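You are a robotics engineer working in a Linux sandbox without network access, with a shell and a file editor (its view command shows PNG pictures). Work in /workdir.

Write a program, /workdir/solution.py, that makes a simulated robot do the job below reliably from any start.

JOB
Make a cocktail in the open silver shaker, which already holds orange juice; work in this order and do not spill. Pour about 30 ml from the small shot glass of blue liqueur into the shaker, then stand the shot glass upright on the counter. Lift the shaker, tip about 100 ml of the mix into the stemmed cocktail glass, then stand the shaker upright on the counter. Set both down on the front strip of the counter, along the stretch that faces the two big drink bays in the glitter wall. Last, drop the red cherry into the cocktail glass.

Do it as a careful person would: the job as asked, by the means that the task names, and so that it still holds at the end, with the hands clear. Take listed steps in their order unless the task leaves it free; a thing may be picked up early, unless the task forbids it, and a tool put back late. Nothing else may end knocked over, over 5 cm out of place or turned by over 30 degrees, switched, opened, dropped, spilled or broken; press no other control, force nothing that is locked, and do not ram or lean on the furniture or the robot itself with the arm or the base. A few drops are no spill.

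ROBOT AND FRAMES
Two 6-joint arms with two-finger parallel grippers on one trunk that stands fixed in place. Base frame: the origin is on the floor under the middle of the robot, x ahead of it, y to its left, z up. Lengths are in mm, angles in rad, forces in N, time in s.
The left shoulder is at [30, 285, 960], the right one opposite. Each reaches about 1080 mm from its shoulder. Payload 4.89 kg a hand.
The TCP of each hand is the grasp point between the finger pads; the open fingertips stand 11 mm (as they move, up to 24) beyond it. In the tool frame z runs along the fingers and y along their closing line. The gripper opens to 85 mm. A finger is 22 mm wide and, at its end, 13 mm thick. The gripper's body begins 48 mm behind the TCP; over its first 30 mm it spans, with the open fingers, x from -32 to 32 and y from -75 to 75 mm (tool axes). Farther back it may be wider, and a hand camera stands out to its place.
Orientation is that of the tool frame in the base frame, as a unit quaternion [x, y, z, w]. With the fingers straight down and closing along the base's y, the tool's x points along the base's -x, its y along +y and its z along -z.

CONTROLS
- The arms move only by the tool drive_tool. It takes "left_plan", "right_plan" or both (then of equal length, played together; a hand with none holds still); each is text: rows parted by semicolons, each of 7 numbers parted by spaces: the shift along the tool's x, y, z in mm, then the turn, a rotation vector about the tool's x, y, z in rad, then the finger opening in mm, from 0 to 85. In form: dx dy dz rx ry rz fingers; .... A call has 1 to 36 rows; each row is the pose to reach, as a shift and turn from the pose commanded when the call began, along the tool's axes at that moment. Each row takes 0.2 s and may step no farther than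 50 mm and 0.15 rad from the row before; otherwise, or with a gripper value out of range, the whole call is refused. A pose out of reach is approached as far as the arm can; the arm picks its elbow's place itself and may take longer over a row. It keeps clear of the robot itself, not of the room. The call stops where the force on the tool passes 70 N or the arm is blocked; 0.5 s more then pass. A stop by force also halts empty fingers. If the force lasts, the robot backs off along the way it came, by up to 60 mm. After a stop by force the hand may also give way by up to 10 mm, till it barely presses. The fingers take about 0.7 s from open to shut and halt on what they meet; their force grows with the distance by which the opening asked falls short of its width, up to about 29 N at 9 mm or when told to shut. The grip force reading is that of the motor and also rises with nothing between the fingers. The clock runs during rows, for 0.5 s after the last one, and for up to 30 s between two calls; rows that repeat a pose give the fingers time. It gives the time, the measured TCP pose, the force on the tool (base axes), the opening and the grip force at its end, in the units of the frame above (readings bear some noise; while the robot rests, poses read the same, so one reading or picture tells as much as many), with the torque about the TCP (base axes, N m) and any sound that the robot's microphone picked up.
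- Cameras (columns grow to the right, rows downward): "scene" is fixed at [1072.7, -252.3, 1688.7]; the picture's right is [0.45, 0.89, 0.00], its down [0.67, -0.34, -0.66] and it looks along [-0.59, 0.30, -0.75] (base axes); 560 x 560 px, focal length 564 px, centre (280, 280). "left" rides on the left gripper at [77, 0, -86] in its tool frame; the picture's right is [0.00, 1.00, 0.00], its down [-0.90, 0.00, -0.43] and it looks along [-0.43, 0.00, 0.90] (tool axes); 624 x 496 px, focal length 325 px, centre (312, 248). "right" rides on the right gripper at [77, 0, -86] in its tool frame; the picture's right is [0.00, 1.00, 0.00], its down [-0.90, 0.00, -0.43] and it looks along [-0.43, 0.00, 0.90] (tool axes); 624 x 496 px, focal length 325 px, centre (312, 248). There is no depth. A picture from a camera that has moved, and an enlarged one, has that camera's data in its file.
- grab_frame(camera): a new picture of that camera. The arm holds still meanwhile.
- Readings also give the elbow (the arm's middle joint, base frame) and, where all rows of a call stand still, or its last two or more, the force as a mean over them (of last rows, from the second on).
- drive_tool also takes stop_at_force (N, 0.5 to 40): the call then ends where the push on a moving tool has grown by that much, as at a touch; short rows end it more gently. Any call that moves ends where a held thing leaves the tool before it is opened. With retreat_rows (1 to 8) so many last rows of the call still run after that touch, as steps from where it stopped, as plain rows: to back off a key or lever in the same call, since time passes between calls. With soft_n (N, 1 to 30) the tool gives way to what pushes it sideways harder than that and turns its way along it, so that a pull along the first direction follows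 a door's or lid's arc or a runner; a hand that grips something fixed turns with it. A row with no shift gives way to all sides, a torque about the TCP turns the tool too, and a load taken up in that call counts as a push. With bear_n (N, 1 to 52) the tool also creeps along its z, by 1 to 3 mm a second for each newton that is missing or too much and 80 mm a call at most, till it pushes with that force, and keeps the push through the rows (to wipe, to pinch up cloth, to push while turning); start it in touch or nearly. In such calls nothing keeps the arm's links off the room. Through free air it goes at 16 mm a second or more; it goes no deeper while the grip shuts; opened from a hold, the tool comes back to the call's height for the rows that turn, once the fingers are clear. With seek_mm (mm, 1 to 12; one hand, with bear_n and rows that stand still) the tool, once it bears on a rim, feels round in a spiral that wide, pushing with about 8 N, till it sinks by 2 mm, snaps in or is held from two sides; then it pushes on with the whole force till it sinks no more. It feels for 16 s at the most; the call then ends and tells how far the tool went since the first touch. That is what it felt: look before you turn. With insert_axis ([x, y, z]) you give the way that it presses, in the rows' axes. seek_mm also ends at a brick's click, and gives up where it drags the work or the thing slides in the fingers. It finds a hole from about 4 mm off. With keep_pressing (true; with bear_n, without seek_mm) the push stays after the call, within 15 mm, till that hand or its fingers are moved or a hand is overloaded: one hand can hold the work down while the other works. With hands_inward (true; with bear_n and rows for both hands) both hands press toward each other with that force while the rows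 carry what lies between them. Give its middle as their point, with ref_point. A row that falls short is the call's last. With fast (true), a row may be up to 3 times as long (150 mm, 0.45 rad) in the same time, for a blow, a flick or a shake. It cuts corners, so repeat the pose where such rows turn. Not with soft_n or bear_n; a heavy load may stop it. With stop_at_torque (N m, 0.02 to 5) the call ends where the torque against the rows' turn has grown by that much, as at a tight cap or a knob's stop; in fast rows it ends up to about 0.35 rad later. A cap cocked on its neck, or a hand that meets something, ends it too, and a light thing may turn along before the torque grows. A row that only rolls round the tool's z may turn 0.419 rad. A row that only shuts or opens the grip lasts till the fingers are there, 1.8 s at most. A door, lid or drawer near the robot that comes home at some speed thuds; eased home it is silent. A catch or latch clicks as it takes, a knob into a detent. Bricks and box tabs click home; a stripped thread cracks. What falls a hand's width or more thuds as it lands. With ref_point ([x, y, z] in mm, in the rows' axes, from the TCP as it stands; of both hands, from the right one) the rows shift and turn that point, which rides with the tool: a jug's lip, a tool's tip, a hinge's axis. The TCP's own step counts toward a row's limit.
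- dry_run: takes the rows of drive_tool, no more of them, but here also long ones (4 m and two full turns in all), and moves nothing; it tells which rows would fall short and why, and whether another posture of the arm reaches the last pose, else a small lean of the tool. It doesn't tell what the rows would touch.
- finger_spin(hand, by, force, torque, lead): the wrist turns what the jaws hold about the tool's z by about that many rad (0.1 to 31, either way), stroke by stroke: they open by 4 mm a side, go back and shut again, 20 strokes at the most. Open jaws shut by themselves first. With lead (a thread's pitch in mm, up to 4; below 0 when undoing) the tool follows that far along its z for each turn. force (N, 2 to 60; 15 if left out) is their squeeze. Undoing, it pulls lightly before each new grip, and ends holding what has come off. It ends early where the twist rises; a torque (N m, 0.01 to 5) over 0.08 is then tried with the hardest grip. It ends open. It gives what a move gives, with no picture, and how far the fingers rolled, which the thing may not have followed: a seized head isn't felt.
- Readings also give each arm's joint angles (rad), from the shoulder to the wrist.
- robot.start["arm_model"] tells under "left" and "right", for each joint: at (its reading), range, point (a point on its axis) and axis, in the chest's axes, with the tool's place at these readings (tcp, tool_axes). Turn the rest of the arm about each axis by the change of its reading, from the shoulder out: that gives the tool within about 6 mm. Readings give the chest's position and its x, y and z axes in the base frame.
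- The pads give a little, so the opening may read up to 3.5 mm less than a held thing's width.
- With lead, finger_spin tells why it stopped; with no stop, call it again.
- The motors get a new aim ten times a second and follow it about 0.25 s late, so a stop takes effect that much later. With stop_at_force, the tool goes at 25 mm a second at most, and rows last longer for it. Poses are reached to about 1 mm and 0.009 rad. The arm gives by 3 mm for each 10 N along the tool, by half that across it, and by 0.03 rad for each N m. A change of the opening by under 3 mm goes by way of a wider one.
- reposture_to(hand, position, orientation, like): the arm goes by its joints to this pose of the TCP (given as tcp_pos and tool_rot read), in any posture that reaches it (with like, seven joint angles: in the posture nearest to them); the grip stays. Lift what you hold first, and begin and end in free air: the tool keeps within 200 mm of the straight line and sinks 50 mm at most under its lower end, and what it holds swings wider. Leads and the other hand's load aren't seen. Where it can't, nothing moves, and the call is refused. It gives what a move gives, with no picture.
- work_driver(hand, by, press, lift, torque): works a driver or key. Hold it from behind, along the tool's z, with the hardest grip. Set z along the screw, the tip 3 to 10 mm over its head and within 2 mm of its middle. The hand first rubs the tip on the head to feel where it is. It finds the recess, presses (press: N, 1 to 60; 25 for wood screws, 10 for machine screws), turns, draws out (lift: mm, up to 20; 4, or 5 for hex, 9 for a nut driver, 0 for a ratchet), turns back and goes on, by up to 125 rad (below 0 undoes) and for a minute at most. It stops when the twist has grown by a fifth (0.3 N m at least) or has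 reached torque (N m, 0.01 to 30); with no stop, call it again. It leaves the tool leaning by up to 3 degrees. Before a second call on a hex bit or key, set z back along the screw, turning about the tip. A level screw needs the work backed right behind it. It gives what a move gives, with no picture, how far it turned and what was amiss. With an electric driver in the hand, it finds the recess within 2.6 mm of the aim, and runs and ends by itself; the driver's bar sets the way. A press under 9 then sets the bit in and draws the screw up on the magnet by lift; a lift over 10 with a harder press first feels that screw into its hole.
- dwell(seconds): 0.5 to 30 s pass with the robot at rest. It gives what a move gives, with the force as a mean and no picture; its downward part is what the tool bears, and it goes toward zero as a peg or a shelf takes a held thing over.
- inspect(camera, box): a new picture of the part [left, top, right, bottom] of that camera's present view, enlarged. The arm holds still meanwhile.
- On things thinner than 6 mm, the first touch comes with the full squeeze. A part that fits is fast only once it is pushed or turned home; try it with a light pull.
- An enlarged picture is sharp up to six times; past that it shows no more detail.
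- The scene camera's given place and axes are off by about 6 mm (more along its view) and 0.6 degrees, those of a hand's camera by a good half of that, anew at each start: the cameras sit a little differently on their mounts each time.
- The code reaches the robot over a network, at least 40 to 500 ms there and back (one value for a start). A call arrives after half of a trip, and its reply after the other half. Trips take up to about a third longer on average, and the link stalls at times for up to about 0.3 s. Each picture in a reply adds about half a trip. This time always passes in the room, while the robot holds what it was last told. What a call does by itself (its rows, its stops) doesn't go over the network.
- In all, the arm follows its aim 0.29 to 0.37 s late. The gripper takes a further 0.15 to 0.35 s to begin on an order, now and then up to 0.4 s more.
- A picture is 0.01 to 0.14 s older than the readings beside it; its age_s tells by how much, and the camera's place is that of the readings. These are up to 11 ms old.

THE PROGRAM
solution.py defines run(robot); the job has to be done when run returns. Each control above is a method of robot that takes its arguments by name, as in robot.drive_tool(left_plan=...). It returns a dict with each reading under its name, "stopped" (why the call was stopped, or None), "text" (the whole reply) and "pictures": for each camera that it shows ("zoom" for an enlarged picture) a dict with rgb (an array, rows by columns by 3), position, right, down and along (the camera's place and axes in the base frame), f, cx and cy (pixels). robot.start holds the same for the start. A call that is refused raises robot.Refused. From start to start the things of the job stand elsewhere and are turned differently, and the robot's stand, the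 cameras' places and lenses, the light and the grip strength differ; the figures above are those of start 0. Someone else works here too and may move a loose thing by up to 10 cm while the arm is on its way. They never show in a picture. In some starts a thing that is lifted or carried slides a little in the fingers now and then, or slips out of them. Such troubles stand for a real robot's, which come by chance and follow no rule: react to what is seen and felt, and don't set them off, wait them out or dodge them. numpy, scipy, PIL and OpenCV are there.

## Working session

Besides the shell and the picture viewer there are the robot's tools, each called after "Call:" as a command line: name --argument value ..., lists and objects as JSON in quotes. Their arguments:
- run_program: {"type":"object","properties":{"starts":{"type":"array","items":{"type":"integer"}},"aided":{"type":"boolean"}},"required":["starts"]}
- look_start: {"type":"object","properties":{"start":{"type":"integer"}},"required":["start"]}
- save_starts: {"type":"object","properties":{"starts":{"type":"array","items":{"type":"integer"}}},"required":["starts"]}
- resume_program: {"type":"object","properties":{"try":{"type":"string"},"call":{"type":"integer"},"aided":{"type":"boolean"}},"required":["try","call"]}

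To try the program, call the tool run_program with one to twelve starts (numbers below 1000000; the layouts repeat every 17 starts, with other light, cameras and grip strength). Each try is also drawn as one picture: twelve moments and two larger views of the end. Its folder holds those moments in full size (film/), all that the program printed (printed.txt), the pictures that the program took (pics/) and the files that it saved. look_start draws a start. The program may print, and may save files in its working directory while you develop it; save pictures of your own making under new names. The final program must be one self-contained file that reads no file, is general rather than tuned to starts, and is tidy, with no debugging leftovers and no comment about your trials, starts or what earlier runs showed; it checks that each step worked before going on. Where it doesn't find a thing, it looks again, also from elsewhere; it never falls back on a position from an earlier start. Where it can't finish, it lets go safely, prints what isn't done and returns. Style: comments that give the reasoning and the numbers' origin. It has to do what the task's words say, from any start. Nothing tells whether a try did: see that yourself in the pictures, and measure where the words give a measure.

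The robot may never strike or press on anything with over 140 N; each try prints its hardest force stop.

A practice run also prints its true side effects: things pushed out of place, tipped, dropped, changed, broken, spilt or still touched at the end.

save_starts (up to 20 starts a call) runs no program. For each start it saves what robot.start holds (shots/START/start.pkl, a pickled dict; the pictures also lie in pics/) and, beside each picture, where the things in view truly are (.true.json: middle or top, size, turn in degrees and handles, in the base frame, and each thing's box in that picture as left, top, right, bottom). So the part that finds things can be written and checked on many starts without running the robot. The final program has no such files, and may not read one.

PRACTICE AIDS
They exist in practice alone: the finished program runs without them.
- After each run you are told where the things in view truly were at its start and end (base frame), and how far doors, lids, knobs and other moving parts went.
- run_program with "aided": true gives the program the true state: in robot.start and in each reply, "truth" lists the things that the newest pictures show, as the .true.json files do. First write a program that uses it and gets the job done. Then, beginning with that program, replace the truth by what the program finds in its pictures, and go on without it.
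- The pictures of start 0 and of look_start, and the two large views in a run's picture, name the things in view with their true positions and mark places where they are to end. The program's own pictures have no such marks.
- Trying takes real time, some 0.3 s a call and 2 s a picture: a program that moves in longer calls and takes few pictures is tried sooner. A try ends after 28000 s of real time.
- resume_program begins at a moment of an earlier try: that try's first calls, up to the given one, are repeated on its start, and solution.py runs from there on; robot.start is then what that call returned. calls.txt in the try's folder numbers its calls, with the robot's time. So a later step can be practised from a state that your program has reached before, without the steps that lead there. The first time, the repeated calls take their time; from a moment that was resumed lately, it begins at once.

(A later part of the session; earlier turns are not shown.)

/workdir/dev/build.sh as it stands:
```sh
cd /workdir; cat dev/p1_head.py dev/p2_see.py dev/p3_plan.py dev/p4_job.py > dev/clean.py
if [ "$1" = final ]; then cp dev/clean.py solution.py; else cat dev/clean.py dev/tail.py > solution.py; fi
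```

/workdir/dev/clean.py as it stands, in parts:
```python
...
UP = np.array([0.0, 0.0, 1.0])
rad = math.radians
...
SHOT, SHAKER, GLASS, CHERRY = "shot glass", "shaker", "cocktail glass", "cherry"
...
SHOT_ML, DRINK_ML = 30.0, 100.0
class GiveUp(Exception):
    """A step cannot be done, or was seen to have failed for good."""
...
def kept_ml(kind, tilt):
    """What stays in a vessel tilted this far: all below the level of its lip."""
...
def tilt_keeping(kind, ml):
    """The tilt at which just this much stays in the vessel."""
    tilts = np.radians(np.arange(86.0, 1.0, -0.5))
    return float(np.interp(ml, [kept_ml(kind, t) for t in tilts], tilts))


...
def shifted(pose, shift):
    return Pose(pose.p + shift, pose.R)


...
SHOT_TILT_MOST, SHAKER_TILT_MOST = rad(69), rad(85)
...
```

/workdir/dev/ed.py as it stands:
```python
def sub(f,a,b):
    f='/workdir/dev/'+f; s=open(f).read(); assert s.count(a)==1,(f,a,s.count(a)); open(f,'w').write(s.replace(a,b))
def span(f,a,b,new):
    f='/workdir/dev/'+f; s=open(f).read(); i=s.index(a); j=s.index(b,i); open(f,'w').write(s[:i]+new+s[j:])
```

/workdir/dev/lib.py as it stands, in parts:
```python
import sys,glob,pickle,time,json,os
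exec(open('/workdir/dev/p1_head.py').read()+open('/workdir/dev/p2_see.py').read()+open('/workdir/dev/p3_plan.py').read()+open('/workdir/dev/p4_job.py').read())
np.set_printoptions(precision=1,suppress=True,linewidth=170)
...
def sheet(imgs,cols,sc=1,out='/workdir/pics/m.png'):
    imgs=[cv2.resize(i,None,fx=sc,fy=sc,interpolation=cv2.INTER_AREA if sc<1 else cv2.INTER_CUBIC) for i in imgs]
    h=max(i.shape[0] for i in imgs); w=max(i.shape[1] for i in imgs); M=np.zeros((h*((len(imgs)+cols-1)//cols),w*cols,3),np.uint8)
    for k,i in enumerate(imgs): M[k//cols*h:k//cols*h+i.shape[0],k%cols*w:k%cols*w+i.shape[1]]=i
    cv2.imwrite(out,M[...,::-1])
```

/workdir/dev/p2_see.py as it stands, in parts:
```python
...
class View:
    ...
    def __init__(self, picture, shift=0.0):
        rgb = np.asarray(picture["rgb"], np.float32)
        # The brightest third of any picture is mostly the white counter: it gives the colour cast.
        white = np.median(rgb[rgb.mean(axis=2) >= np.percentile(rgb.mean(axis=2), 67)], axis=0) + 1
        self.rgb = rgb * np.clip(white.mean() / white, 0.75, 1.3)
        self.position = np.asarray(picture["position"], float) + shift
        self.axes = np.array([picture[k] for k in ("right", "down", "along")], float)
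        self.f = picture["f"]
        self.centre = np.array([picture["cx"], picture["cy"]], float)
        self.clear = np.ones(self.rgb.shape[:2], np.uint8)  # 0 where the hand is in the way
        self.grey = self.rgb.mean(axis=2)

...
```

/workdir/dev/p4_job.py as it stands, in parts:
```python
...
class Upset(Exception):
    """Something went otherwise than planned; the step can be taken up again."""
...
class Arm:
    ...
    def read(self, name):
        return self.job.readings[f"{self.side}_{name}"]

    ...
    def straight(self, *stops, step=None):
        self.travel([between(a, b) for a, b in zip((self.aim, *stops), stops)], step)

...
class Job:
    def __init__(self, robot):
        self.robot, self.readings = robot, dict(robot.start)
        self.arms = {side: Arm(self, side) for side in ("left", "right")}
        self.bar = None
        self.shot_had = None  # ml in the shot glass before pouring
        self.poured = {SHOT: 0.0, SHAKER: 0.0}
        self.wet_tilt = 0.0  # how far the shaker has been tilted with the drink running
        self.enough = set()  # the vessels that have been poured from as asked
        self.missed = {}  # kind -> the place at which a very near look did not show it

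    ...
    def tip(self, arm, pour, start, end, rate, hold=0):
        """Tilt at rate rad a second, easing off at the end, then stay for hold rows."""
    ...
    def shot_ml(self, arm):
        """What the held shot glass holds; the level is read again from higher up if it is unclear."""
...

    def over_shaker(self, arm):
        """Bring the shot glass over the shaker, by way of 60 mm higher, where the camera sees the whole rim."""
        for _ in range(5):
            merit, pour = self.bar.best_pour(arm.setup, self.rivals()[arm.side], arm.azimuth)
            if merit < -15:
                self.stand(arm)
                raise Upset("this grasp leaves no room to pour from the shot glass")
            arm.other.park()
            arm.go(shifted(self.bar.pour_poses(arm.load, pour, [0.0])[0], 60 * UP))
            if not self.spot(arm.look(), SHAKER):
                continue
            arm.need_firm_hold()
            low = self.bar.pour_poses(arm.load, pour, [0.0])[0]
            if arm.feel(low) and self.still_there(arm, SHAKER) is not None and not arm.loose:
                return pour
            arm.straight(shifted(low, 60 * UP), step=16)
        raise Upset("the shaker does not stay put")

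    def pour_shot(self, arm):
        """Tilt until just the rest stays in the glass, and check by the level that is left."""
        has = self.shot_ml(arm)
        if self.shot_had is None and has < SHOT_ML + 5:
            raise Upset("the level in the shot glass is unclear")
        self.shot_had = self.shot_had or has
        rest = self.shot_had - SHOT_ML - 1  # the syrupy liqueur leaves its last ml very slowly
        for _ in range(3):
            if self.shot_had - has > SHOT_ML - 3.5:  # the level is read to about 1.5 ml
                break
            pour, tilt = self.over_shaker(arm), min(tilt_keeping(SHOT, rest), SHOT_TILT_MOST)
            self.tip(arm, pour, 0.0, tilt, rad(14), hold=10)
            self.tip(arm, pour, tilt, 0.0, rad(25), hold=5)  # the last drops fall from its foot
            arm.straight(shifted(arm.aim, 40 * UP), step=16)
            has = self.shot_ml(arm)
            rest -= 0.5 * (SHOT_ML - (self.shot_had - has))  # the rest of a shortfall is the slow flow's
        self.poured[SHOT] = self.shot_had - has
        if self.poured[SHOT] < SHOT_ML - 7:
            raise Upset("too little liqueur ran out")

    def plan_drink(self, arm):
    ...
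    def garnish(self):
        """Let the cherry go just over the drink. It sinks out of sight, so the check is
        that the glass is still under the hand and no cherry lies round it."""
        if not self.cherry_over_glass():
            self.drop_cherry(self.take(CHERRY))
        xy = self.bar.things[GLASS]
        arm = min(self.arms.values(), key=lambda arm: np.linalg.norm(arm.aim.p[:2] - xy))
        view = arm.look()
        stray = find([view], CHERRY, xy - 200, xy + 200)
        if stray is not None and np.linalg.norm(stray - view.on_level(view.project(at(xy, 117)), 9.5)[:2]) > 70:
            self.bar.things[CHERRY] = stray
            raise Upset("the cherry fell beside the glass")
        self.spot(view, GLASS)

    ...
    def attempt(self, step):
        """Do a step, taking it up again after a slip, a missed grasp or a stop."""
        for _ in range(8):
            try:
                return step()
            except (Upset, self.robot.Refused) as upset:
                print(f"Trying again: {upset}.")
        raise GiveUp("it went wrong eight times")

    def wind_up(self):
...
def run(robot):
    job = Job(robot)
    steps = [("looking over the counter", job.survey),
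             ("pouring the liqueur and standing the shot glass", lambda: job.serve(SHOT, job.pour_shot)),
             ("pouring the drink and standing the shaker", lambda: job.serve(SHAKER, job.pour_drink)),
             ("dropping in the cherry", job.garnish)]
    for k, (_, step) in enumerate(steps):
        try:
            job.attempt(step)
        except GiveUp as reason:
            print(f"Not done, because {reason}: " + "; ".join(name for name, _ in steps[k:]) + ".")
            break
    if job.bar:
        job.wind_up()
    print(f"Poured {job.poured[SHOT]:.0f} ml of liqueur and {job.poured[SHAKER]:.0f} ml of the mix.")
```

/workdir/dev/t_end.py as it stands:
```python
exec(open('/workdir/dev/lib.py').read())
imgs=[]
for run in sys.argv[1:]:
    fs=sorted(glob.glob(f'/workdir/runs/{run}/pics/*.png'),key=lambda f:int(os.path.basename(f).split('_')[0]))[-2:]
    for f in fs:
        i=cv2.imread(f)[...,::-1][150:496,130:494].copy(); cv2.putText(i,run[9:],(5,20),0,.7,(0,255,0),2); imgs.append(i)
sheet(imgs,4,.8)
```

View /workdir/runs/023_start1011/film.png

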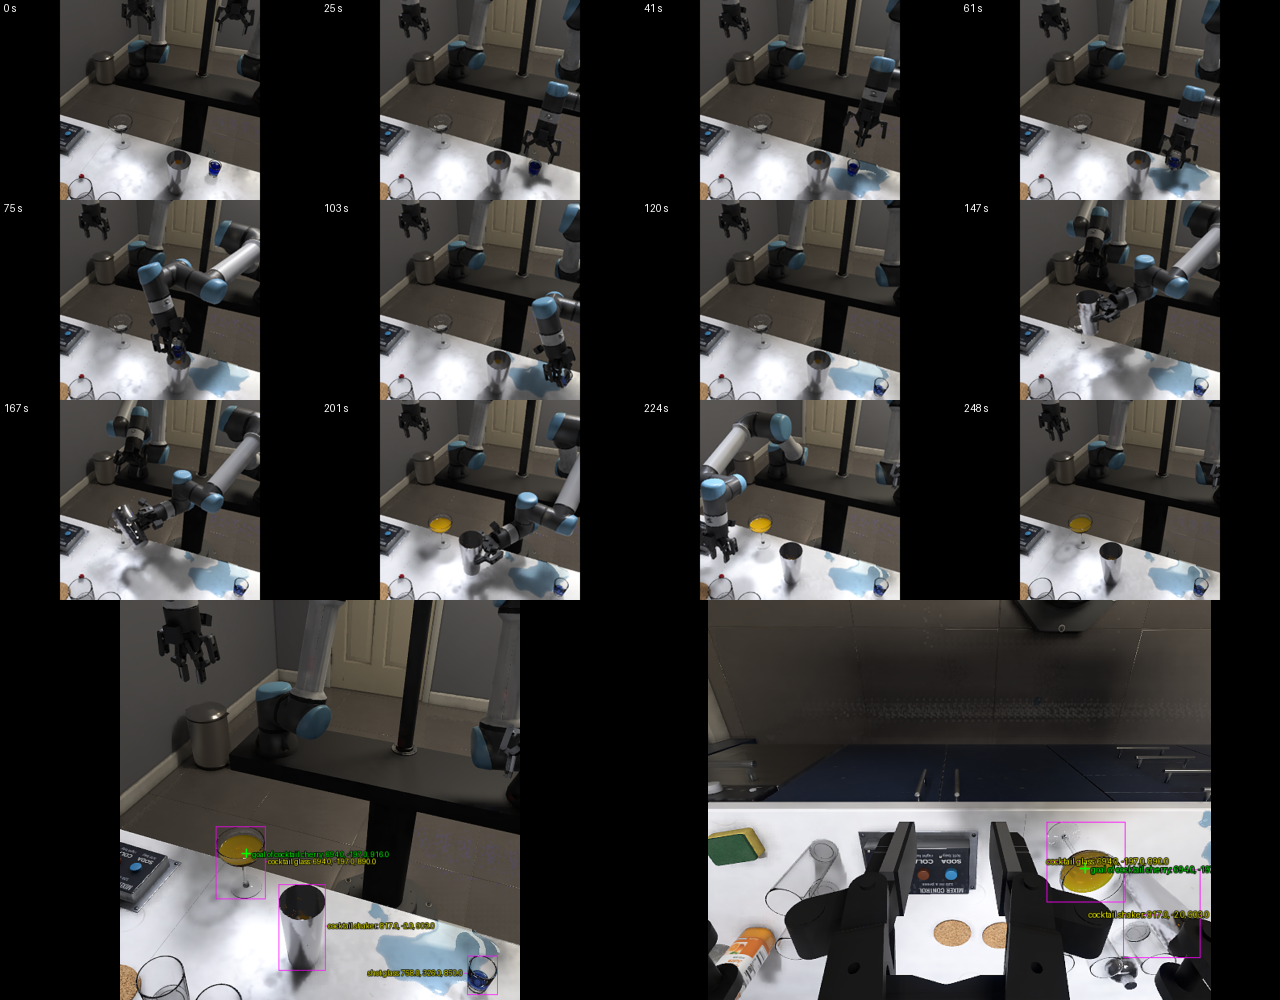

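```bash
cd /workdir && sed -n 10,52p runs/023_start1011/calls.txt | awk '{printf "%s:%s:%s ",$1,$2,substr($4,1,1)}'; echo; python3 - <<'E'
exec(open('/workdir/dev/lib.py').read())
fs=sorted(glob.glob('runs/023_start1011/pics/*.png'),key=lambda f:int(os.path.basename(f).split('_')[0]))
imgs=[]
for f in fs[9:24]:
    j=json.load(open(f[:-3]+'json')); print(os.path.basename(f),np.round(j['position']),end='; ')
    i=cv2.imread(f)[...,::-1].copy(); cv2.putText(i,os.path.basename(f),(5,25),0,.9,(0,255,0),2); imgs.append(i)
i=cv2.imread('runs/022_start313/pics/047_left.png')[...,::-1].copy(); cv2.putText(i,'313 stood',(5,25),0,.9,(0,255,0),2); imgs.append(i)
sheet(imgs,4,.55)
E
```

```text
10:18.9:d 11:23.2:d 12:23.3:g 13:25.1:d 14:25.2:g 15:28.9:d 16:29.0:g 17:32.1:d 18:33.8:d 19:33.9:g 20:36.2:g 21:41.1:d 22:43.8:d 23:45.0:d 24:47.7:d 25:47.8:g 26:49.6:d 27:49.8:g 28:53.4:d 29:53.5:g 30:56.4:d 31:58.3:d 32:58.4:g 33:60.7:g 34:69.2:d 35:69.3:g 36:74.8:d 37:74.9:g 38:85.2:d 39:86.5:d 40:91.7:d 41:93.2:d 42:93.3:g 43:102.8:d 44:102.9:g 45:106.2:d 46:111.3:d 47:113.6:d 48:115.3:d 49:115.5:g 50:120.1:d 51:124.3:r 52:127.5:d 
014_left.png [558. 235. 962.]; 017_left.png [574. 235. 933.]; 019_left.png [600. 233. 888.]; 023_left.png [600. 233. 928.]; 024_left.png [600. 233. 928.]; 031_left.png [556. 237. 961.]; 033_left.png [572. 229. 933.]; 036_left.png [598. 227. 888.]; 039_left.png [599. 227. 928.]; 040_left.png [599. 227. 928.]; 044_left.png [ 763.   -3. 1118.]; 047_left.png [ 763.   -3. 1059.]; 054_left.png [ 764.   -2. 1100.]; 057_left.png [707. 230. 949.]; 063_left.png [689. 198. 956.]; 
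```

View /workdir/pics/m.png

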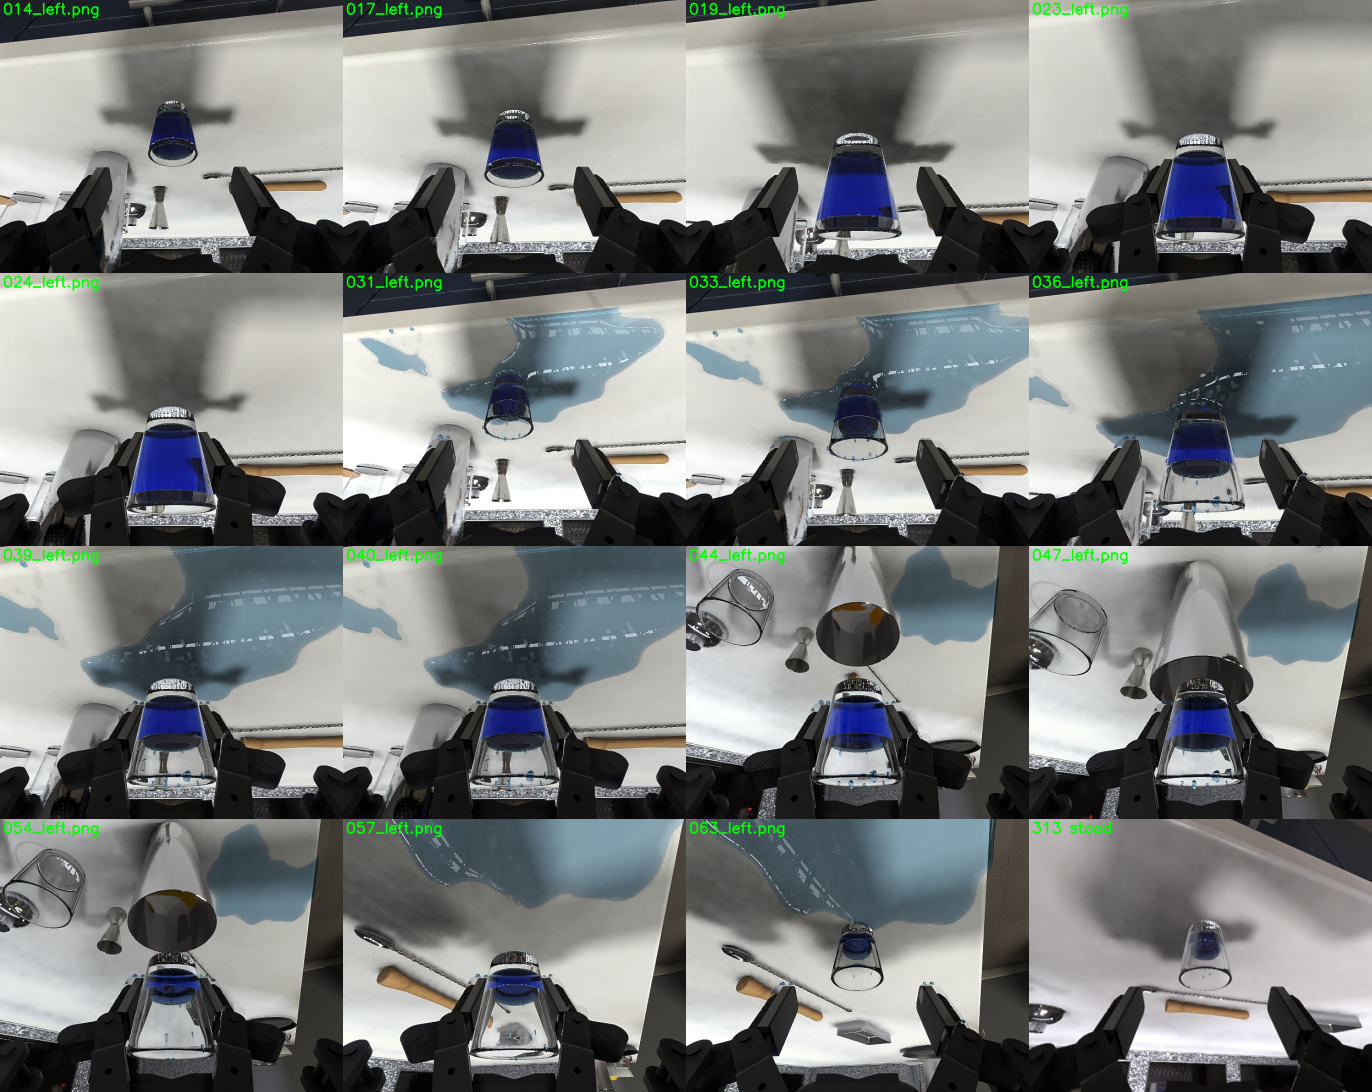

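```bash
cd /workdir && sed -n 18,52p runs/023_start1017/calls.txt | awk '{printf "%s:%s:%s ",$1,$2,substr($4,1,1)}'; echo; python3 - <<'E'
exec(open('/workdir/dev/lib.py').read())
fs=sorted(glob.glob('runs/023_start1017/pics/*.png'),key=lambda f:int(os.path.basename(f).split('_')[0]))
imgs=[]
for f in fs[12:22]:
    j=json.load(open(f[:-3]+'json')); print(os.path.basename(f),np.round(j['position']),end='; ')
    i=cv2.imread(f)[...,::-1][200:,180:444].copy(); cv2.putText(i,os.path.basename(f)[:3],(5,25),0,.9,(0,255,0),2); imgs.append(i)
sheet(imgs,5,1)
E
```

```text
18:35.5:d 19:35.6:g 20:37.5:g 21:46.9:d 22:47.0:g 23:53.1:d 24:53.2:g 25:63.6:d 26:65.0:d 27:70.1:d 28:71.7:d 29:71.8:g 30:81.5:d 31:81.6:g 32:85.1:d 33:90.0:d 34:92.4:d 35:94.1:d 36:94.2:g 37:99.5:d 38:103.7:r 39:107.3:d 40:107.5:g 41:109.2:d 42:109.3:g 43:113.6:d 44:116.0:d 45:117.7:d 46:117.8:g 47:122.5:d 48:122.6:i 49:125.5:d 50:126.7:d 51:126.8:g 52:133.3:d 
023_left.png [665. 294. 928.]; 025_left.png [665. 294. 928.]; 028_left.png [ 744.  -61. 1125.]; 031_left.png [ 744.  -63. 1054.]; 038_left.png [ 743.  -62. 1094.]; 041_left.png [759. 179. 936.]; 047_left.png [726. 150. 938.]; 053_left.png [ 682.   68. 1081.]; 055_left.png [ 692.   62. 1029.]; 060_left.png [ 747.   44. 1027.]; 
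```

View /workdir/pics/m.png

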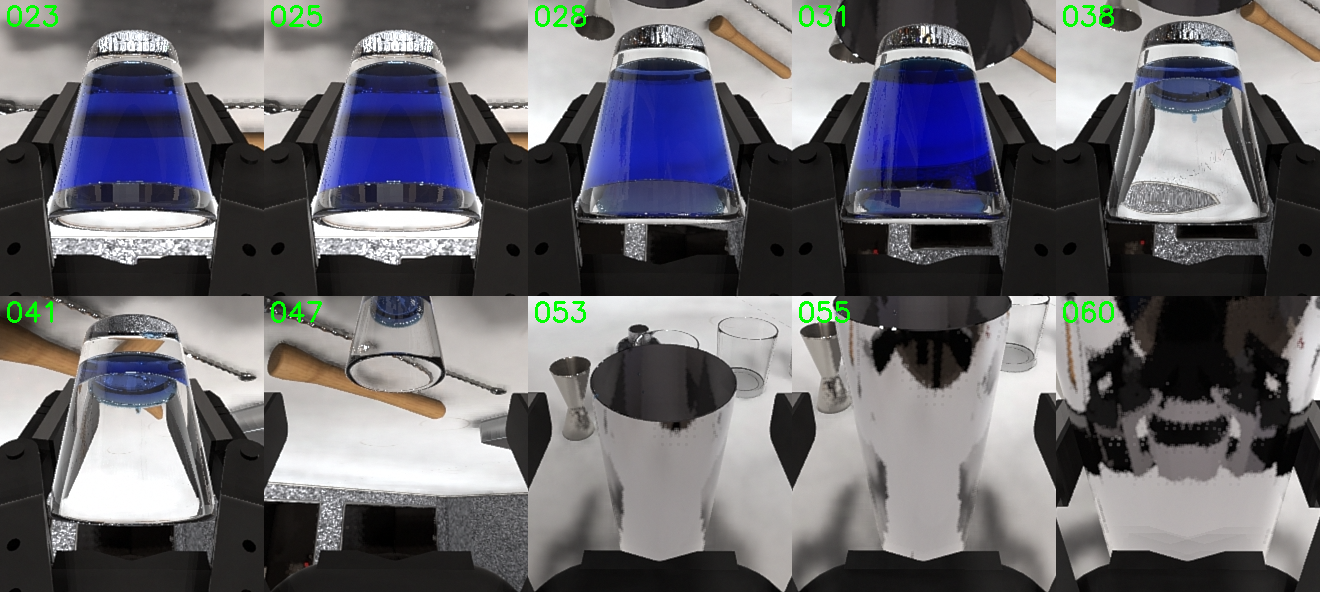

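```bash
cd /workdir && python3 - <<'E'
exec(open('dev/ed.py').read())
sub('p4_job.py','''        self.shot_had = None  # ml in the shot glass before pouring
        self.poured = {SHOT: 0.0, SHAKER: 0.0}
''','''        self.in_shot = None  # ml in the shot glass, as last read
        self.tipped = False  # whether it has been tipped over the shaker since
        self.poured, self.spilt = {SHOT: 0.0, SHAKER: 0.0}, 0.0
''')
sub('p4_job.py','''    def over_shaker(self, arm):
''','''    def book_shot(self, arm):
        """Read the shot glass. What it has lost counts as poured only if it has been tipped."""
        has = self.shot_ml(arm)
        if self.in_shot is None and has < SHOT_ML + 5:
            raise Upset("the shot glass does not look full")
        lost = (self.in_shot or has) - has
        if self.tipped:
            self.poured[SHOT] += lost
        elif lost > 5:  # less may be the reading's error
            self.spilt += lost
        self.in_shot, self.tipped = has, False

    def over_shaker(self, arm):
''')
span('p4_job.py','        has = self.shot_ml(arm)\n        if self.shot_had is None','        if self.poured[SHOT] < SHOT_ML - 7:','''        self.book_shot(arm)
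        # The syrupy liqueur leaves its last ml very slowly, so the aim is 1 ml more.
        rest = self.in_shot - (SHOT_ML - self.poured[SHOT]) - 1
        for _ in range(3):
            # The level is read to about 1.5 ml.
            if self.poured[SHOT] > SHOT_ML - 3.5 or self.in_shot < kept_ml(SHOT, SHOT_TILT_MOST) + 1.5:
                break
            pour, tilt = self.over_shaker(arm), min(tilt_keeping(SHOT, rest), SHOT_TILT_MOST)
            self.tipped = True
            self.tip(arm, pour, 0.0, tilt, rad(14), hold=10)
            self.tip(arm, pour, tilt, 0.0, rad(25), hold=5)  # the last drops fall from its foot
            arm.straight(shifted(arm.aim, 40 * UP), step=16)
            self.book_shot(arm)
            rest -= 0.5 * (SHOT_ML - self.poured[SHOT])  # the other half of a shortfall is the slow flow's
''')
sub('p4_job.py','''            raise Upset("too little liqueur ran out")
''','''            raise GiveUp("too little liqueur was left") if self.spilt else Upset("too little liqueur ran out")
''')
sub('p4_job.py','''                print(f"Trying again: {upset}.")
        raise GiveUp("it went wrong eight times")
''','''                print(f"Setback: {upset}.")
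        raise GiveUp("the step went wrong eight times")
''')
sub('p4_job.py','''    print(f"Poured {job.poured[SHOT]:.0f} ml of liqueur and {job.poured[SHAKER]:.0f} ml of the mix.")
''','''    print(f"Poured {job.poured[SHOT]:.0f} ml of liqueur and {job.poured[SHAKER]:.0f} ml of the mix.")
    if job.spilt:
        print(f"About {job.spilt:.0f} ml of liqueur were spilt.")
''')
E
python3 -c "
exec(open('dev/lib.py').read())
print([(d,round(kept_ml(SHOT,rad(d)),1)) for d in (55,60,62,64,66,69,72)])"; OMP_NUM_THREADS=1 python3 dev/sim.py "[0,3,8,10]" "[0,1]"; python3 dev/t_end.py 023_start1005 023_start1007 023_start1008 023_start1013 023_start1017 023_start1019
```

```text
[(55, 15.9), (60, 11.7), (62, 10.2), (64, 8.7), (66, 7.3), (69, 5.4), (72, 3.8)]
8 of 8
```

View /workdir/pics/m.png

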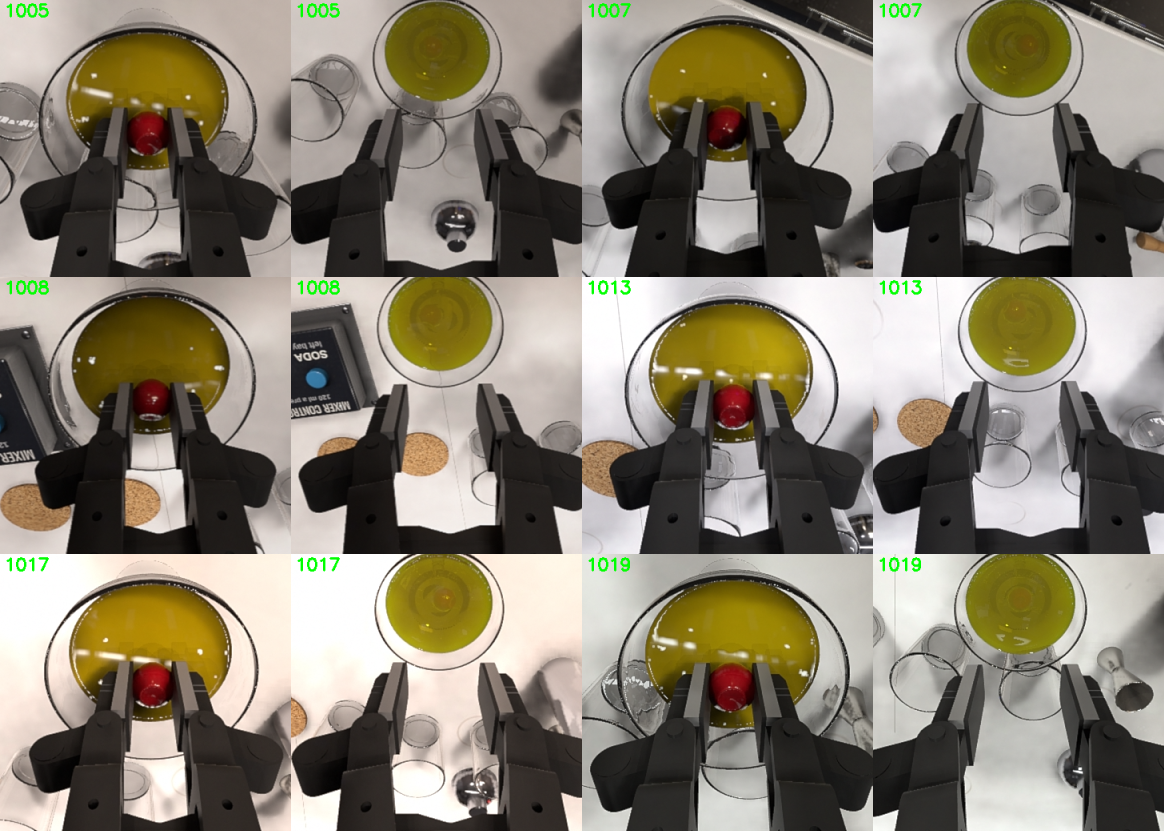

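```bash
cd /workdir && python3 - <<'E'
exec(open('dev/ed.py').read())
sub('p4_job.py','''It sinks out of sight, so the check is
        that the glass''','''Once sunk it barely shows, so the check
        is that the glass''')
E
sh dev/build.sh final; awk 'length>118{print FILENAME":"FNR": "length}' solution.py; python3 -c "import ast;ast.parse(open('solution.py').read())"
```

```text
(no output)
```

Call:
run_program --starts '[1011,2040,2042,2044,2046,2048,2050,2052,2054,2056,2047,2053]'

```text
start 1011: the program ran to its end; ended at 231 s after 107 calls; force stops 0; side effects: none; picture: runs/024_start1011/film.png
truly, at the start (base frame, mm): shot glass middle [709.0, 222.0, 850.0], turned -99.0 degrees; cocktail shaker middle [820.0, 102.0, 903.0], turned 76.0 degrees; bar counter front top [830.0, 350.0, 820.0], turned -90.0 degrees; cocktail glass middle [694.0, -197.0, 890.0], turned 144.0 degrees; cocktail cherry middle [917.0, -262.0, 829.0], turned 92.0 degrees
truly, at the end (base frame, mm): shot glass middle [756.0, 321.0, 850.0], turned -31.0 degrees; cocktail shaker middle [818.0, -1.0, 903.0], turned 54.0 degrees; cocktail glass middle [694.0, -197.0, 890.0], turned 144.0 degrees; cocktail cherry middle [681.0, -198.0, 923.0], turned 98.0 degrees
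truly, parts that move: soda button slides from 0 (shut) to 4 (open) mm: -0 at the start, -0 to -0 on the way, -0 at the end; cola button slides from 0 (shut) to 4 (open) mm: -0 at the start, -0 to -0 on the way, -0 at the end; top tool unit drawer slides from 0 (shut) to 475 (open) mm: 0 at the start, 0 to 0 on the way, 0 at the end; second tool unit drawer slides from 0 (shut) to 475 (open) mm: 0 at the start, 0 to 0 on the way, 0 at the end; mixer main switch turns from 0 (shut) to 90 (open) degrees: 90 at the start, 90 to 90 on the way, 90 at the end
Poured 31 ml of liqueur and 98 ml of the mix.

start 2040: the program ran to its end; ended at 224 s after 104 calls; force stops 0; side effects: none; picture: runs/024_start2040/film.png
truly, at the start (base frame, mm): shot glass middle [620.0, 270.0, 850.0], turned -95.0 degrees; cocktail shaker middle [631.0, 150.0, 903.0], turned 101.0 degrees; bar counter front top [780.0, 300.0, 820.0], turned -90.0 degrees; cocktail glass middle [717.0, -71.0, 890.0], turned 85.0 degrees; cocktail cherry middle [745.0, -190.0, 829.0], turned 44.0 degrees
truly, at the end (base frame, mm): shot glass middle [674.0, 374.0, 850.0], turned -91.0 degrees; cocktail shaker middle [774.0, 199.0, 903.0], turned 87.0 degrees; bar counter front top [780.0, 300.0, 820.0], turned -90.0 degrees; cocktail glass middle [717.0, -71.0, 890.0], turned 85.0 degrees; cocktail cherry middle [710.0, -70.0, 922.0], turned 17.0 degrees; soda button middle [715.0, -490.0, 861.0], slid to -0.0 (shut 0.0, open 4.0)
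truly, parts that move: soda button slides from 0 (shut) to 4 (open) mm: -0 at the start, -0 to -0 on the way, -0 at the end; cola button slides from 0 (shut) to 4 (open) mm: -0 at the start, -0 to -0 on the way, -0 at the end; top tool unit drawer slides from 0 (shut) to 475 (open) mm: 0 at the start, 0 to 0 on the way, 0 at the end; second tool unit drawer slides from 0 (shut) to 475 (open) mm: 0 at the start, 0 to 0 on the way, 0 at the end
Poured 29 ml of liqueur and 97 ml of the mix.

start 2042: the program ran to its end; ended at 230 s after 107 calls; force stops 0; side effects: none; picture: runs/024_start2042/film.png
truly, at the start (base frame, mm): shot glass middle [724.0, 185.0, 850.0], turned 174.0 degrees; cocktail shaker middle [567.0, 3.0, 903.0], turned 103.0 degrees; bar counter front top [730.0, 300.0, 820.0], turned -90.0 degrees; cocktail glass middle [706.0, -120.0, 890.0], turned -1.0 degrees; cocktail cherry middle [547.0, -195.0, 829.0], turned -82.0 degrees
truly, at the end (base frame, mm): shot glass middle [627.0, 226.0, 850.0], turned 170.0 degrees; cocktail shaker middle [648.0, 101.0, 903.0], turned 112.0 degrees; bar counter front top [730.0, 300.0, 820.0], turned -90.0 degrees; cocktail glass middle [706.0, -120.0, 890.0], turned -1.0 degrees; soda button middle [665.0, -490.0, 861.0], slid to -0.0 (shut 0.0, open 4.0); cola button middle [665.0, -549.0, 861.0], slid to -0.0 (shut 0.0, open 4.0); bar spoon middle [805.0, 360.0, 824.0], turned -88.0 degrees; mixer main switch middle [660.0, -622.0, 866.0], turned to 90.0 degrees (shut 0.0, open 90.0)
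truly, parts that move: soda button slides from 0 (shut) to 4 (open) mm: -0 at the start, -0 to -0 on the way, -0 at the end; cola button slides from 0 (shut) to 4 (open) mm: -0 at the start, -0 to -0 on the way, -0 at the end; top tool unit drawer slides from 0 (shut) to 475 (open) mm: 0 at the start, 0 to 0 on the way, 0 at the end; second tool unit drawer slides from 0 (shut) to 475 (open) mm: 0 at the start, 0 to 0 on the way, 0 at the end; mixer main switch turns from 0 (shut) to 90 (open) degrees: 90 at the start, 90 to 90 on the way, 90 at the end; left stock cupboard door turns from 0 (shut) to 108 (open) degrees: 0 at the start, 0 to 0 on the way, 0 at the end
Poured 30 ml of liqueur and 95 ml of the mix.

start 2044: the program ran to its end; ended at 238 s after 98 calls; force stops 0; side effects: none; picture: runs/024_start2044/film.png
truly, at the start (base frame, mm): shot glass middle [792.0, 314.0, 850.0], turned 24.0 degrees; cocktail shaker middle [645.0, 182.0, 903.0], turned 156.0 degrees; bar counter front top [780.0, 350.0, 820.0], turned -90.0 degrees; cocktail glass middle [617.0, -43.0, 890.0], turned 87.0 degrees; cocktail cherry middle [620.0, -217.0, 829.0], turned -89.0 degrees
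truly, at the end (base frame, mm): shot glass middle [772.0, 375.0, 850.0], turned 28.0 degrees; cocktail shaker middle [751.0, 251.0, 903.0], turned 163.0 degrees; bar counter front top [780.0, 350.0, 820.0], turned -90.0 degrees; cocktail glass middle [617.0, -43.0, 890.0], turned 87.0 degrees; soda button middle [715.0, -440.0, 861.0], slid to -0.0 (shut 0.0, open 4.0); cola button middle [715.0, -499.0, 861.0], slid to -0.0 (shut 0.0, open 4.0)
truly, parts that move: soda button slides from 0 (shut) to 4 (open) mm: -0 at the start, -0 to -0 on the way, -0 at the end; cola button slides from 0 (shut) to 4 (open) mm: -0 at the start, -0 to -0 on the way, -0 at the end; mixer main switch turns from 0 (shut) to 90 (open) degrees: 90 at the start, 90 to 90 on the way, 90 at the end; top tool unit drawer slides from 0 (shut) to 475 (open) mm: 0 at the start, 0 to 0 on the way, 0 at the end; second tool unit drawer slides from 0 (shut) to 475 (open) mm: 0 at the start, 0 to 0 on the way, 0 at the end; left stock cupboard door turns from 0 (shut) to 108 (open) degrees: 0 at the start, 0 to 0 on the way, 0 at the end
Poured 30 ml of liqueur and 91 ml of the mix.

start 2046: the program ran to its end; ended at 229 s after 107 calls; force stops 0; side effects: none; picture: runs/024_start2046/film.png
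truly, at the start (base frame, mm): shot glass middle [748.0, 269.0, 850.0], turned -143.0 degrees; cocktail shaker middle [632.0, 91.0, 903.0], turned 37.0 degrees; bar counter front top [780.0, 300.0, 820.0], turned -90.0 degrees; cocktail glass middle [717.0, -143.0, 890.0], turned -14.0 degrees; cocktail cherry middle [785.0, -297.0, 829.0], turned -12.0 degrees
truly, at the end (base frame, mm): shot glass middle [674.0, 325.0, 850.0], turned -144.0 degrees; cocktail shaker middle [774.0, 73.0, 903.0], turned 23.0 degrees; bar counter front top [780.0, 300.0, 820.0], turned -90.0 degrees; cocktail glass middle [717.0, -143.0, 890.0], turned -14.0 degrees; cocktail cherry middle [712.0, -129.0, 925.0], turned 7.0 degrees; soda button middle [715.0, -490.0, 861.0], slid to -0.0 (shut 0.0, open 4.0)
truly, parts that move: soda button slides from 0 (shut) to 4 (open) mm: -0 at the start, -0 to -0 on the way, -0 at the end; cola button slides from 0 (shut) to 4 (open) mm: -0 at the start, -0 to -0 on the way, -0 at the end; top tool unit drawer slides from 0 (shut) to 475 (open) mm: 0 at the start, 0 to 0 on the way, 0 at the end; second tool unit drawer slides from 0 (shut) to 475 (open) mm: 0 at the start, 0 to 0 on the way, 0 at the end; third tool unit drawer slides from 0 (shut) to 475 (open) mm: 0 at the start, 0 to 0 on the way, 0 at the end
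Poured 29 ml of liqueur and 100 ml of the mix.

start 2048: the program ran to its end; ended at 245 s after 101 calls; force stops 0; side effects: none; picture: runs/024_start2048/film.png
truly, at the start (base frame, mm): shot glass middle [709.0, 222.0, 850.0], turned -99.0 degrees; cocktail shaker middle [820.0, 102.0, 903.0], turned 76.0 degrees; bar counter front top [830.0, 350.0, 820.0], turned -90.0 degrees; cocktail glass middle [694.0, -197.0, 890.0], turned 144.0 degrees; cocktail cherry middle [917.0, -262.0, 829.0], turned 92.0 degrees
truly, at the end (base frame, mm): shot glass middle [758.0, 323.0, 850.0], turned -31.0 degrees; cocktail shaker middle [820.0, -2.0, 903.0], turned 54.0 degrees; cocktail glass middle [694.0, -197.0, 890.0], turned 144.0 degrees; cocktail cherry middle [684.0, -205.0, 923.0], turned 96.0 degrees
truly, parts that move: soda button slides from 0 (shut) to 4 (open) mm: -0 at the start, -0 to -0 on the way, -0 at the end; cola button slides from 0 (shut) to 4 (open) mm: -0 at the start, -0 to -0 on the way, -0 at the end; top tool unit drawer slides from 0 (shut) to 475 (open) mm: 0 at the start, 0 to 0 on the way, 0 at the end; second tool unit drawer slides from 0 (shut) to 475 (open) mm: 0 at the start, 0 to 0 on the way, 0 at the end; mixer main switch turns from 0 (shut) to 90 (open) degrees: 90 at the start, 90 to 90 on the way, 90 at the end
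Poured 32 ml of liqueur and 100 ml of the mix.

start 2050: the program ran to its end; ended at 224 s after 104 calls; force stops 0; side effects: none; picture: runs/024_start2050/film.png
truly, at the start (base frame, mm): shot glass middle [805.0, 190.0, 850.0], turned 104.0 degrees; cocktail shaker middle [887.0, 3.0, 903.0], turned -156.0 degrees; bar counter front top [830.0, 300.0, 820.0], turned -90.0 degrees; cocktail glass middle [827.0, -227.0, 890.0], turned -16.0 degrees; cocktail cherry middle [799.0, -365.0, 829.0], turned -96.0 degrees
truly, at the end (base frame, mm): shot glass middle [753.0, 195.0, 850.0], turned 138.0 degrees; cocktail shaker middle [864.0, 0.0, 903.0], turned -160.0 degrees; bar counter front top [830.0, 300.0, 820.0], turned -90.0 degrees; cocktail glass middle [827.0, -227.0, 890.0], turned -16.0 degrees
truly, parts that move: soda button slides from 0 (shut) to 4 (open) mm: -0 at the start, -0 to -0 on the way, -0 at the end; top tool unit drawer slides from 0 (shut) to 475 (open) mm: 0 at the start, 0 to 0 on the way, 0 at the end; second tool unit drawer slides from 0 (shut) to 475 (open) mm: 0 at the start, 0 to 0 on the way, 0 at the end
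Poured 35 ml of liqueur and 98 ml of the mix.

start 2052: the program ran to its end; ended at 236 s after 105 calls; force stops 0; side effects: none; picture: runs/024_start2052/film.png
truly, at the start (base frame, mm): shot glass middle [793.0, 428.0, 850.0], turned 33.0 degrees; cocktail shaker middle [737.0, 94.0, 903.0], turned -132.0 degrees; bar counter front top [830.0, 350.0, 820.0], turned -90.0 degrees; cocktail glass middle [767.0, -95.0, 890.0], turned -113.0 degrees; cocktail cherry middle [781.0, -245.0, 829.0], turned -45.0 degrees
truly, at the end (base frame, mm): shot glass middle [720.0, 325.0, 850.0], turned 67.0 degrees; cocktail shaker middle [780.0, 150.0, 903.0], turned -143.0 degrees; cocktail glass middle [767.0, -95.0, 890.0], turned -113.0 degrees; cocktail cherry middle [772.0, -97.0, 923.0], turned -9.0 degrees
truly, parts that move: soda button slides from 0 (shut) to 4 (open) mm: -0 at the start, -0 to -0 on the way, -0 at the end; cola button slides from 0 (shut) to 4 (open) mm: -0 at the start, -0 to -0 on the way, -0 at the end; top tool unit drawer slides from 0 (shut) to 475 (open) mm: 0 at the start, 0 to 0 on the way, 0 at the end; second tool unit drawer slides from 0 (shut) to 475 (open) mm: 0 at the start, 0 to 0 on the way, 0 at the end
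Poured 30 ml of liqueur and 103 ml of the mix.

start 2054: the program ran to its end; ended at 257 s after 117 calls; force stops 0; side effects: none; picture: runs/024_start2054/film.png
truly, at the start (base frame, mm): shot glass middle [773.0, 295.0, 850.0], turned -13.0 degrees; cocktail shaker middle [830.0, 17.0, 903.0], turned -164.0 degrees; bar counter front top [830.0, 250.0, 820.0], turned -90.0 degrees; cocktail glass middle [760.0, -180.0, 890.0], turned -149.0 degrees; cocktail cherry middle [696.0, -294.0, 829.0], turned -176.0 degrees
truly, at the end (base frame, mm): shot glass middle [716.0, 225.0, 850.0], turned 26.0 degrees; cocktail shaker middle [858.0, 23.0, 903.0], turned 177.0 degrees; bar counter front top [830.0, 250.0, 820.0], turned -90.0 degrees; cocktail glass middle [760.0, -180.0, 890.0], turned -149.0 degrees
truly, parts that move: top tool unit drawer slides from 0 (shut) to 475 (open) mm: 0 at the start, 0 to 0 on the way, 0 at the end; second tool unit drawer slides from 0 (shut) to 475 (open) mm: 0 at the start, 0 to 0 on the way, 0 at the end; left stock cupboard door turns from 0 (shut) to 108 (open) degrees: 0 at the start, 0 to 0 on the way, 0 at the end
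Setback: the shot glass slid in the fingers.
Poured 30 ml of liqueur and 100 ml of the mix.

start 2056: the program ran to its end; ended at 256 s after 115 calls; force stops 0; side effects: none; picture: runs/024_start2056/film.png
truly, at the start (base frame, mm): shot glass middle [792.0, 227.0, 850.0], turned 69.0 degrees; cocktail shaker middle [702.0, -5.0, 903.0], turned 100.0 degrees; bar counter front top [780.0, 350.0, 820.0], turned -90.0 degrees; cocktail glass middle [788.0, -129.0, 890.0], turned -5.0 degrees; cocktail cherry middle [641.0, -361.0, 829.0], turned -73.0 degrees
truly, at the end (base frame, mm): shot glass middle [696.0, 225.0, 850.0], turned 125.0 degrees; cocktail shaker middle [740.0, 98.0, 903.0], turned 114.0 degrees; cocktail glass middle [788.0, -129.0, 890.0], turned -5.0 degrees; soda button middle [715.0, -440.0, 861.0], slid to -0.0 (shut 0.0, open 4.0); cola button middle [715.0, -499.0, 861.0], slid to -0.0 (shut 0.0, open 4.0)
truly, parts that move: soda button slides from 0 (shut) to 4 (open) mm: -0 at the start, -0 to -0 on the way, -0 at the end; cola button slides from 0 (shut) to 4 (open) mm: -0 at the start, -0 to -0 on the way, -0 at the end; mixer main switch turns from 0 (shut) to 90 (open) degrees: 90 at the start, 90 to 90 on the way, 90 at the end; top tool unit drawer slides from 0 (shut) to 475 (open) mm: 0 at the start, 0 to 0 on the way, 0 at the end; second tool unit drawer slides from 0 (shut) to 475 (open) mm: 0 at the start, 0 to 0 on the way, 0 at the end
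Setback: the shaker slid in the fingers.
Poured 31 ml of liqueur and 103 ml of the mix.

start 2047: the program ran to its end; ended at 258 s after 105 calls; force stops 0; side effects: none; picture: runs/024_start2047/film.png
truly, at the start (base frame, mm): shot glass middle [937.0, 146.0, 850.0], turned 178.0 degrees; cocktail shaker middle [650.0, -7.0, 903.0], turned -139.0 degrees; bar counter front top [780.0, 250.0, 820.0], turned -90.0 degrees; cocktail glass middle [634.0, -213.0, 890.0], turned 85.0 degrees; cocktail cherry middle [839.0, -246.0, 829.0], turned 85.0 degrees
truly, at the end (base frame, mm): shot glass middle [752.0, 199.0, 850.0], turned -139.0 degrees; cocktail shaker middle [791.0, 50.0, 903.0], turned -131.0 degrees; cocktail glass middle [634.0, -213.0, 890.0], turned 85.0 degrees; cocktail cherry middle [631.0, -225.0, 923.0], turned 22.0 degrees
truly, parts that move: soda button slides from 0 (shut) to 4 (open) mm: -0 at the start, -0 to -0 on the way, -0 at the end; top tool unit drawer slides from 0 (shut) to 475 (open) mm: 0 at the start, 0 to 0 on the way, 0 at the end; second tool unit drawer slides from 0 (shut) to 475 (open) mm: 0 at the start, 0 to 0 on the way, 0 at the end
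Poured 28 ml of liqueur and 94 ml of the mix.

start 2053: the program ran to its end; ended at 79 s after 49 calls; force stops 0; side effects: shot glass tipped; spilled 40 ml or g; shot glass was dropped, not set down; something was spilt; picture: runs/024_start2053/film.png
truly, at the start (base frame, mm): shot glass middle [693.0, 286.0, 850.0], turned 151.0 degrees; cocktail shaker middle [629.0, 123.0, 903.0], turned 30.0 degrees; bar counter front top [780.0, 350.0, 820.0], turned -90.0 degrees; cocktail glass middle [624.0, -51.0, 890.0], turned -94.0 degrees; cocktail cherry middle [711.0, -81.0, 829.0], turned -44.0 degrees
truly, at the end (base frame, mm): shot glass middle [673.0, 307.0, 841.0], turned -168.0 degrees; cocktail shaker middle [629.0, 123.0, 903.0], turned 30.0 degrees; bar counter front top [780.0, 350.0, 820.0], turned -90.0 degrees; cocktail glass middle [624.0, -51.0, 890.0], turned -94.0 degrees; cocktail cherry middle [711.0, -81.0, 829.0], turned -44.0 degrees; soda button middle [715.0, -440.0, 861.0], slid to -0.0 (shut 0.0, open 4.0); cola button middle [715.0, -499.0, 861.0], slid to -0.0 (shut 0.0, open 4.0)
truly, parts that move: soda button slides from 0 (shut) to 4 (open) mm: -0 at the start, -0 to -0 on the way, -0 at the end; cola button slides from 0 (shut) to 4 (open) mm: -0 at the start, -0 to -0 on the way, -0 at the end; mixer main switch turns from 0 (shut) to 90 (open) degrees: 90 at the start, 90 to 90 on the way, 90 at the end; top tool unit drawer slides from 0 (shut) to 475 (open) mm: 0 at the start, 0 to 0 on the way, 0 at the end; second tool unit drawer slides from 0 (shut) to 475 (open) mm: 0 at the start, 0 to 0 on the way, 0 at the end
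Setback: the shot glass slipped out.
Not done, because the shot glass is not to be seen standing on the counter: pouring the liqueur and standing the shot glass; pouring the drink and standing the shaker; dropping in the cherry.
Poured 0 ml of liqueur and 0 ml of the mix.
```

```bash
cd /workdir && sed -n 10,32p runs/024_start2053/calls.txt | awk '{printf "%s:%s:%s ",$1,$2,substr($4,1,1)}'; echo;  sed -n 10,42p runs/024_start2054/calls.txt | awk '{printf "%s:%s:%s ",$1,$2,substr($4,1,1)}'; echo; python3 - <<'E'
exec(open('/workdir/dev/lib.py').read())
imgs=[]
for run,a,b in (('024_start2053',11,15),('024_start2054',11,15),('024_start2050',13,17)):
  fs=sorted(glob.glob(f'runs/{run}/pics/*.png'),key=lambda f:int(os.path.basename(f).split('_')[0]))
  for f in fs[a:b]:
    j=json.load(open(f[:-3]+'json')); print(os.path.basename(f),np.round(j['position']),end='; ')
    i=cv2.imread(f)[...,::-1][130:,150:474].copy(); cv2.putText(i,run[9:]+' '+os.path.basename(f)[:3],(5,25),0,.8,(0,255,0),2); imgs.append(i)
sheet(imgs,4,1)
E
grep -n -A12 "^17 " runs/015_start5/log.txt | cut -c1-260 | head -8
```

```text
10:17.8:d 11:21.4:d 12:21.5:g 13:23.2:d 14:23.3:g 15:26.8:d 16:26.9:g 17:29.6:d 18:31.4:d 19:31.5:g 20:33.0:g 21:37.6:d 22:40.3:d 23:41.6:d 24:44.0:d 25:44.1:g 26:46.9:d 27:47.0:g 28:48.6:d 29:48.7:g 30:50.8:d 31:50.9:g 32:53.4:d 
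10:19.5:d 11:24.7:d 12:24.8:g 13:26.7:d 14:26.9:g 15:30.5:d 16:30.7:g 17:33.5:d 18:36.0:d 19:36.1:g 20:38.9:d 21:40.4:d 22:42.7:d 23:44.5:d 24:47.4:d 25:47.6:g 26:49.4:d 27:49.5:g 28:53.2:d 29:53.4:g 30:56.5:d 31:58.3:d 32:58.5:g 33:60.4:g 34:69.6:d 35:69.8:g 36:75.4:d 37:75.6:g 38:85.3:d 39:86.5:d 40:91.5:d 41:93.1:d 42:93.3:g 
019_left.png [584. 287. 888.]; 023_left.png [584. 288. 927.]; 024_left.png [584. 288. 927.]; 031_left.png [539. 288. 962.]; 020_left.png [664. 294. 887.]; 024_left.png [664. 294. 927.]; 031_left.png [621. 290. 962.]; 034_left.png [636. 289. 934.]; 026_left.png [700. 204. 912.]; 029_left.png [ 779.  -58. 1117.]; 032_left.png [ 778.  -60. 1058.]; 038_left.png [ 778.  -59. 1098.]; 22:17 32.4 [57] drive l take/close_in/straight/travel/follow [640.0, 118.0, 853.0] 85.3   
23-18 35.1 [64] drive l take/fingers/follow [640.0, 118.0, 853.0] 47.6   
24-19 37.1 [68] drive l take/straight/travel/follow [638.0, 118.0, 892.0] 47.6   
25-20 37.1 [70] grab_ l take/new/look [638.0, 118.0, 892.0] 47.6   
26-21 37.1 [75] grab_ l pour_shot/new/shot_ml/new/look [638.0, 118.0, 892.0] 47.6   
27-   # shot_ml 41.2 cpu 0.8
28-22 42.2 [86] drive l pour_shot/over_shaker/go/travel/follow [639.0, 118.0, 1003.0] 0.0 stopped in row 8 (left hand): the held thing left the tool; the commanded pose is now the measured one  
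29-23 45.0 [94] drive l pour_shot/over_shaker/go/travel/follow/check_load/fingers/follow [639.0, 119.0, 1002.0] 85.3   
```

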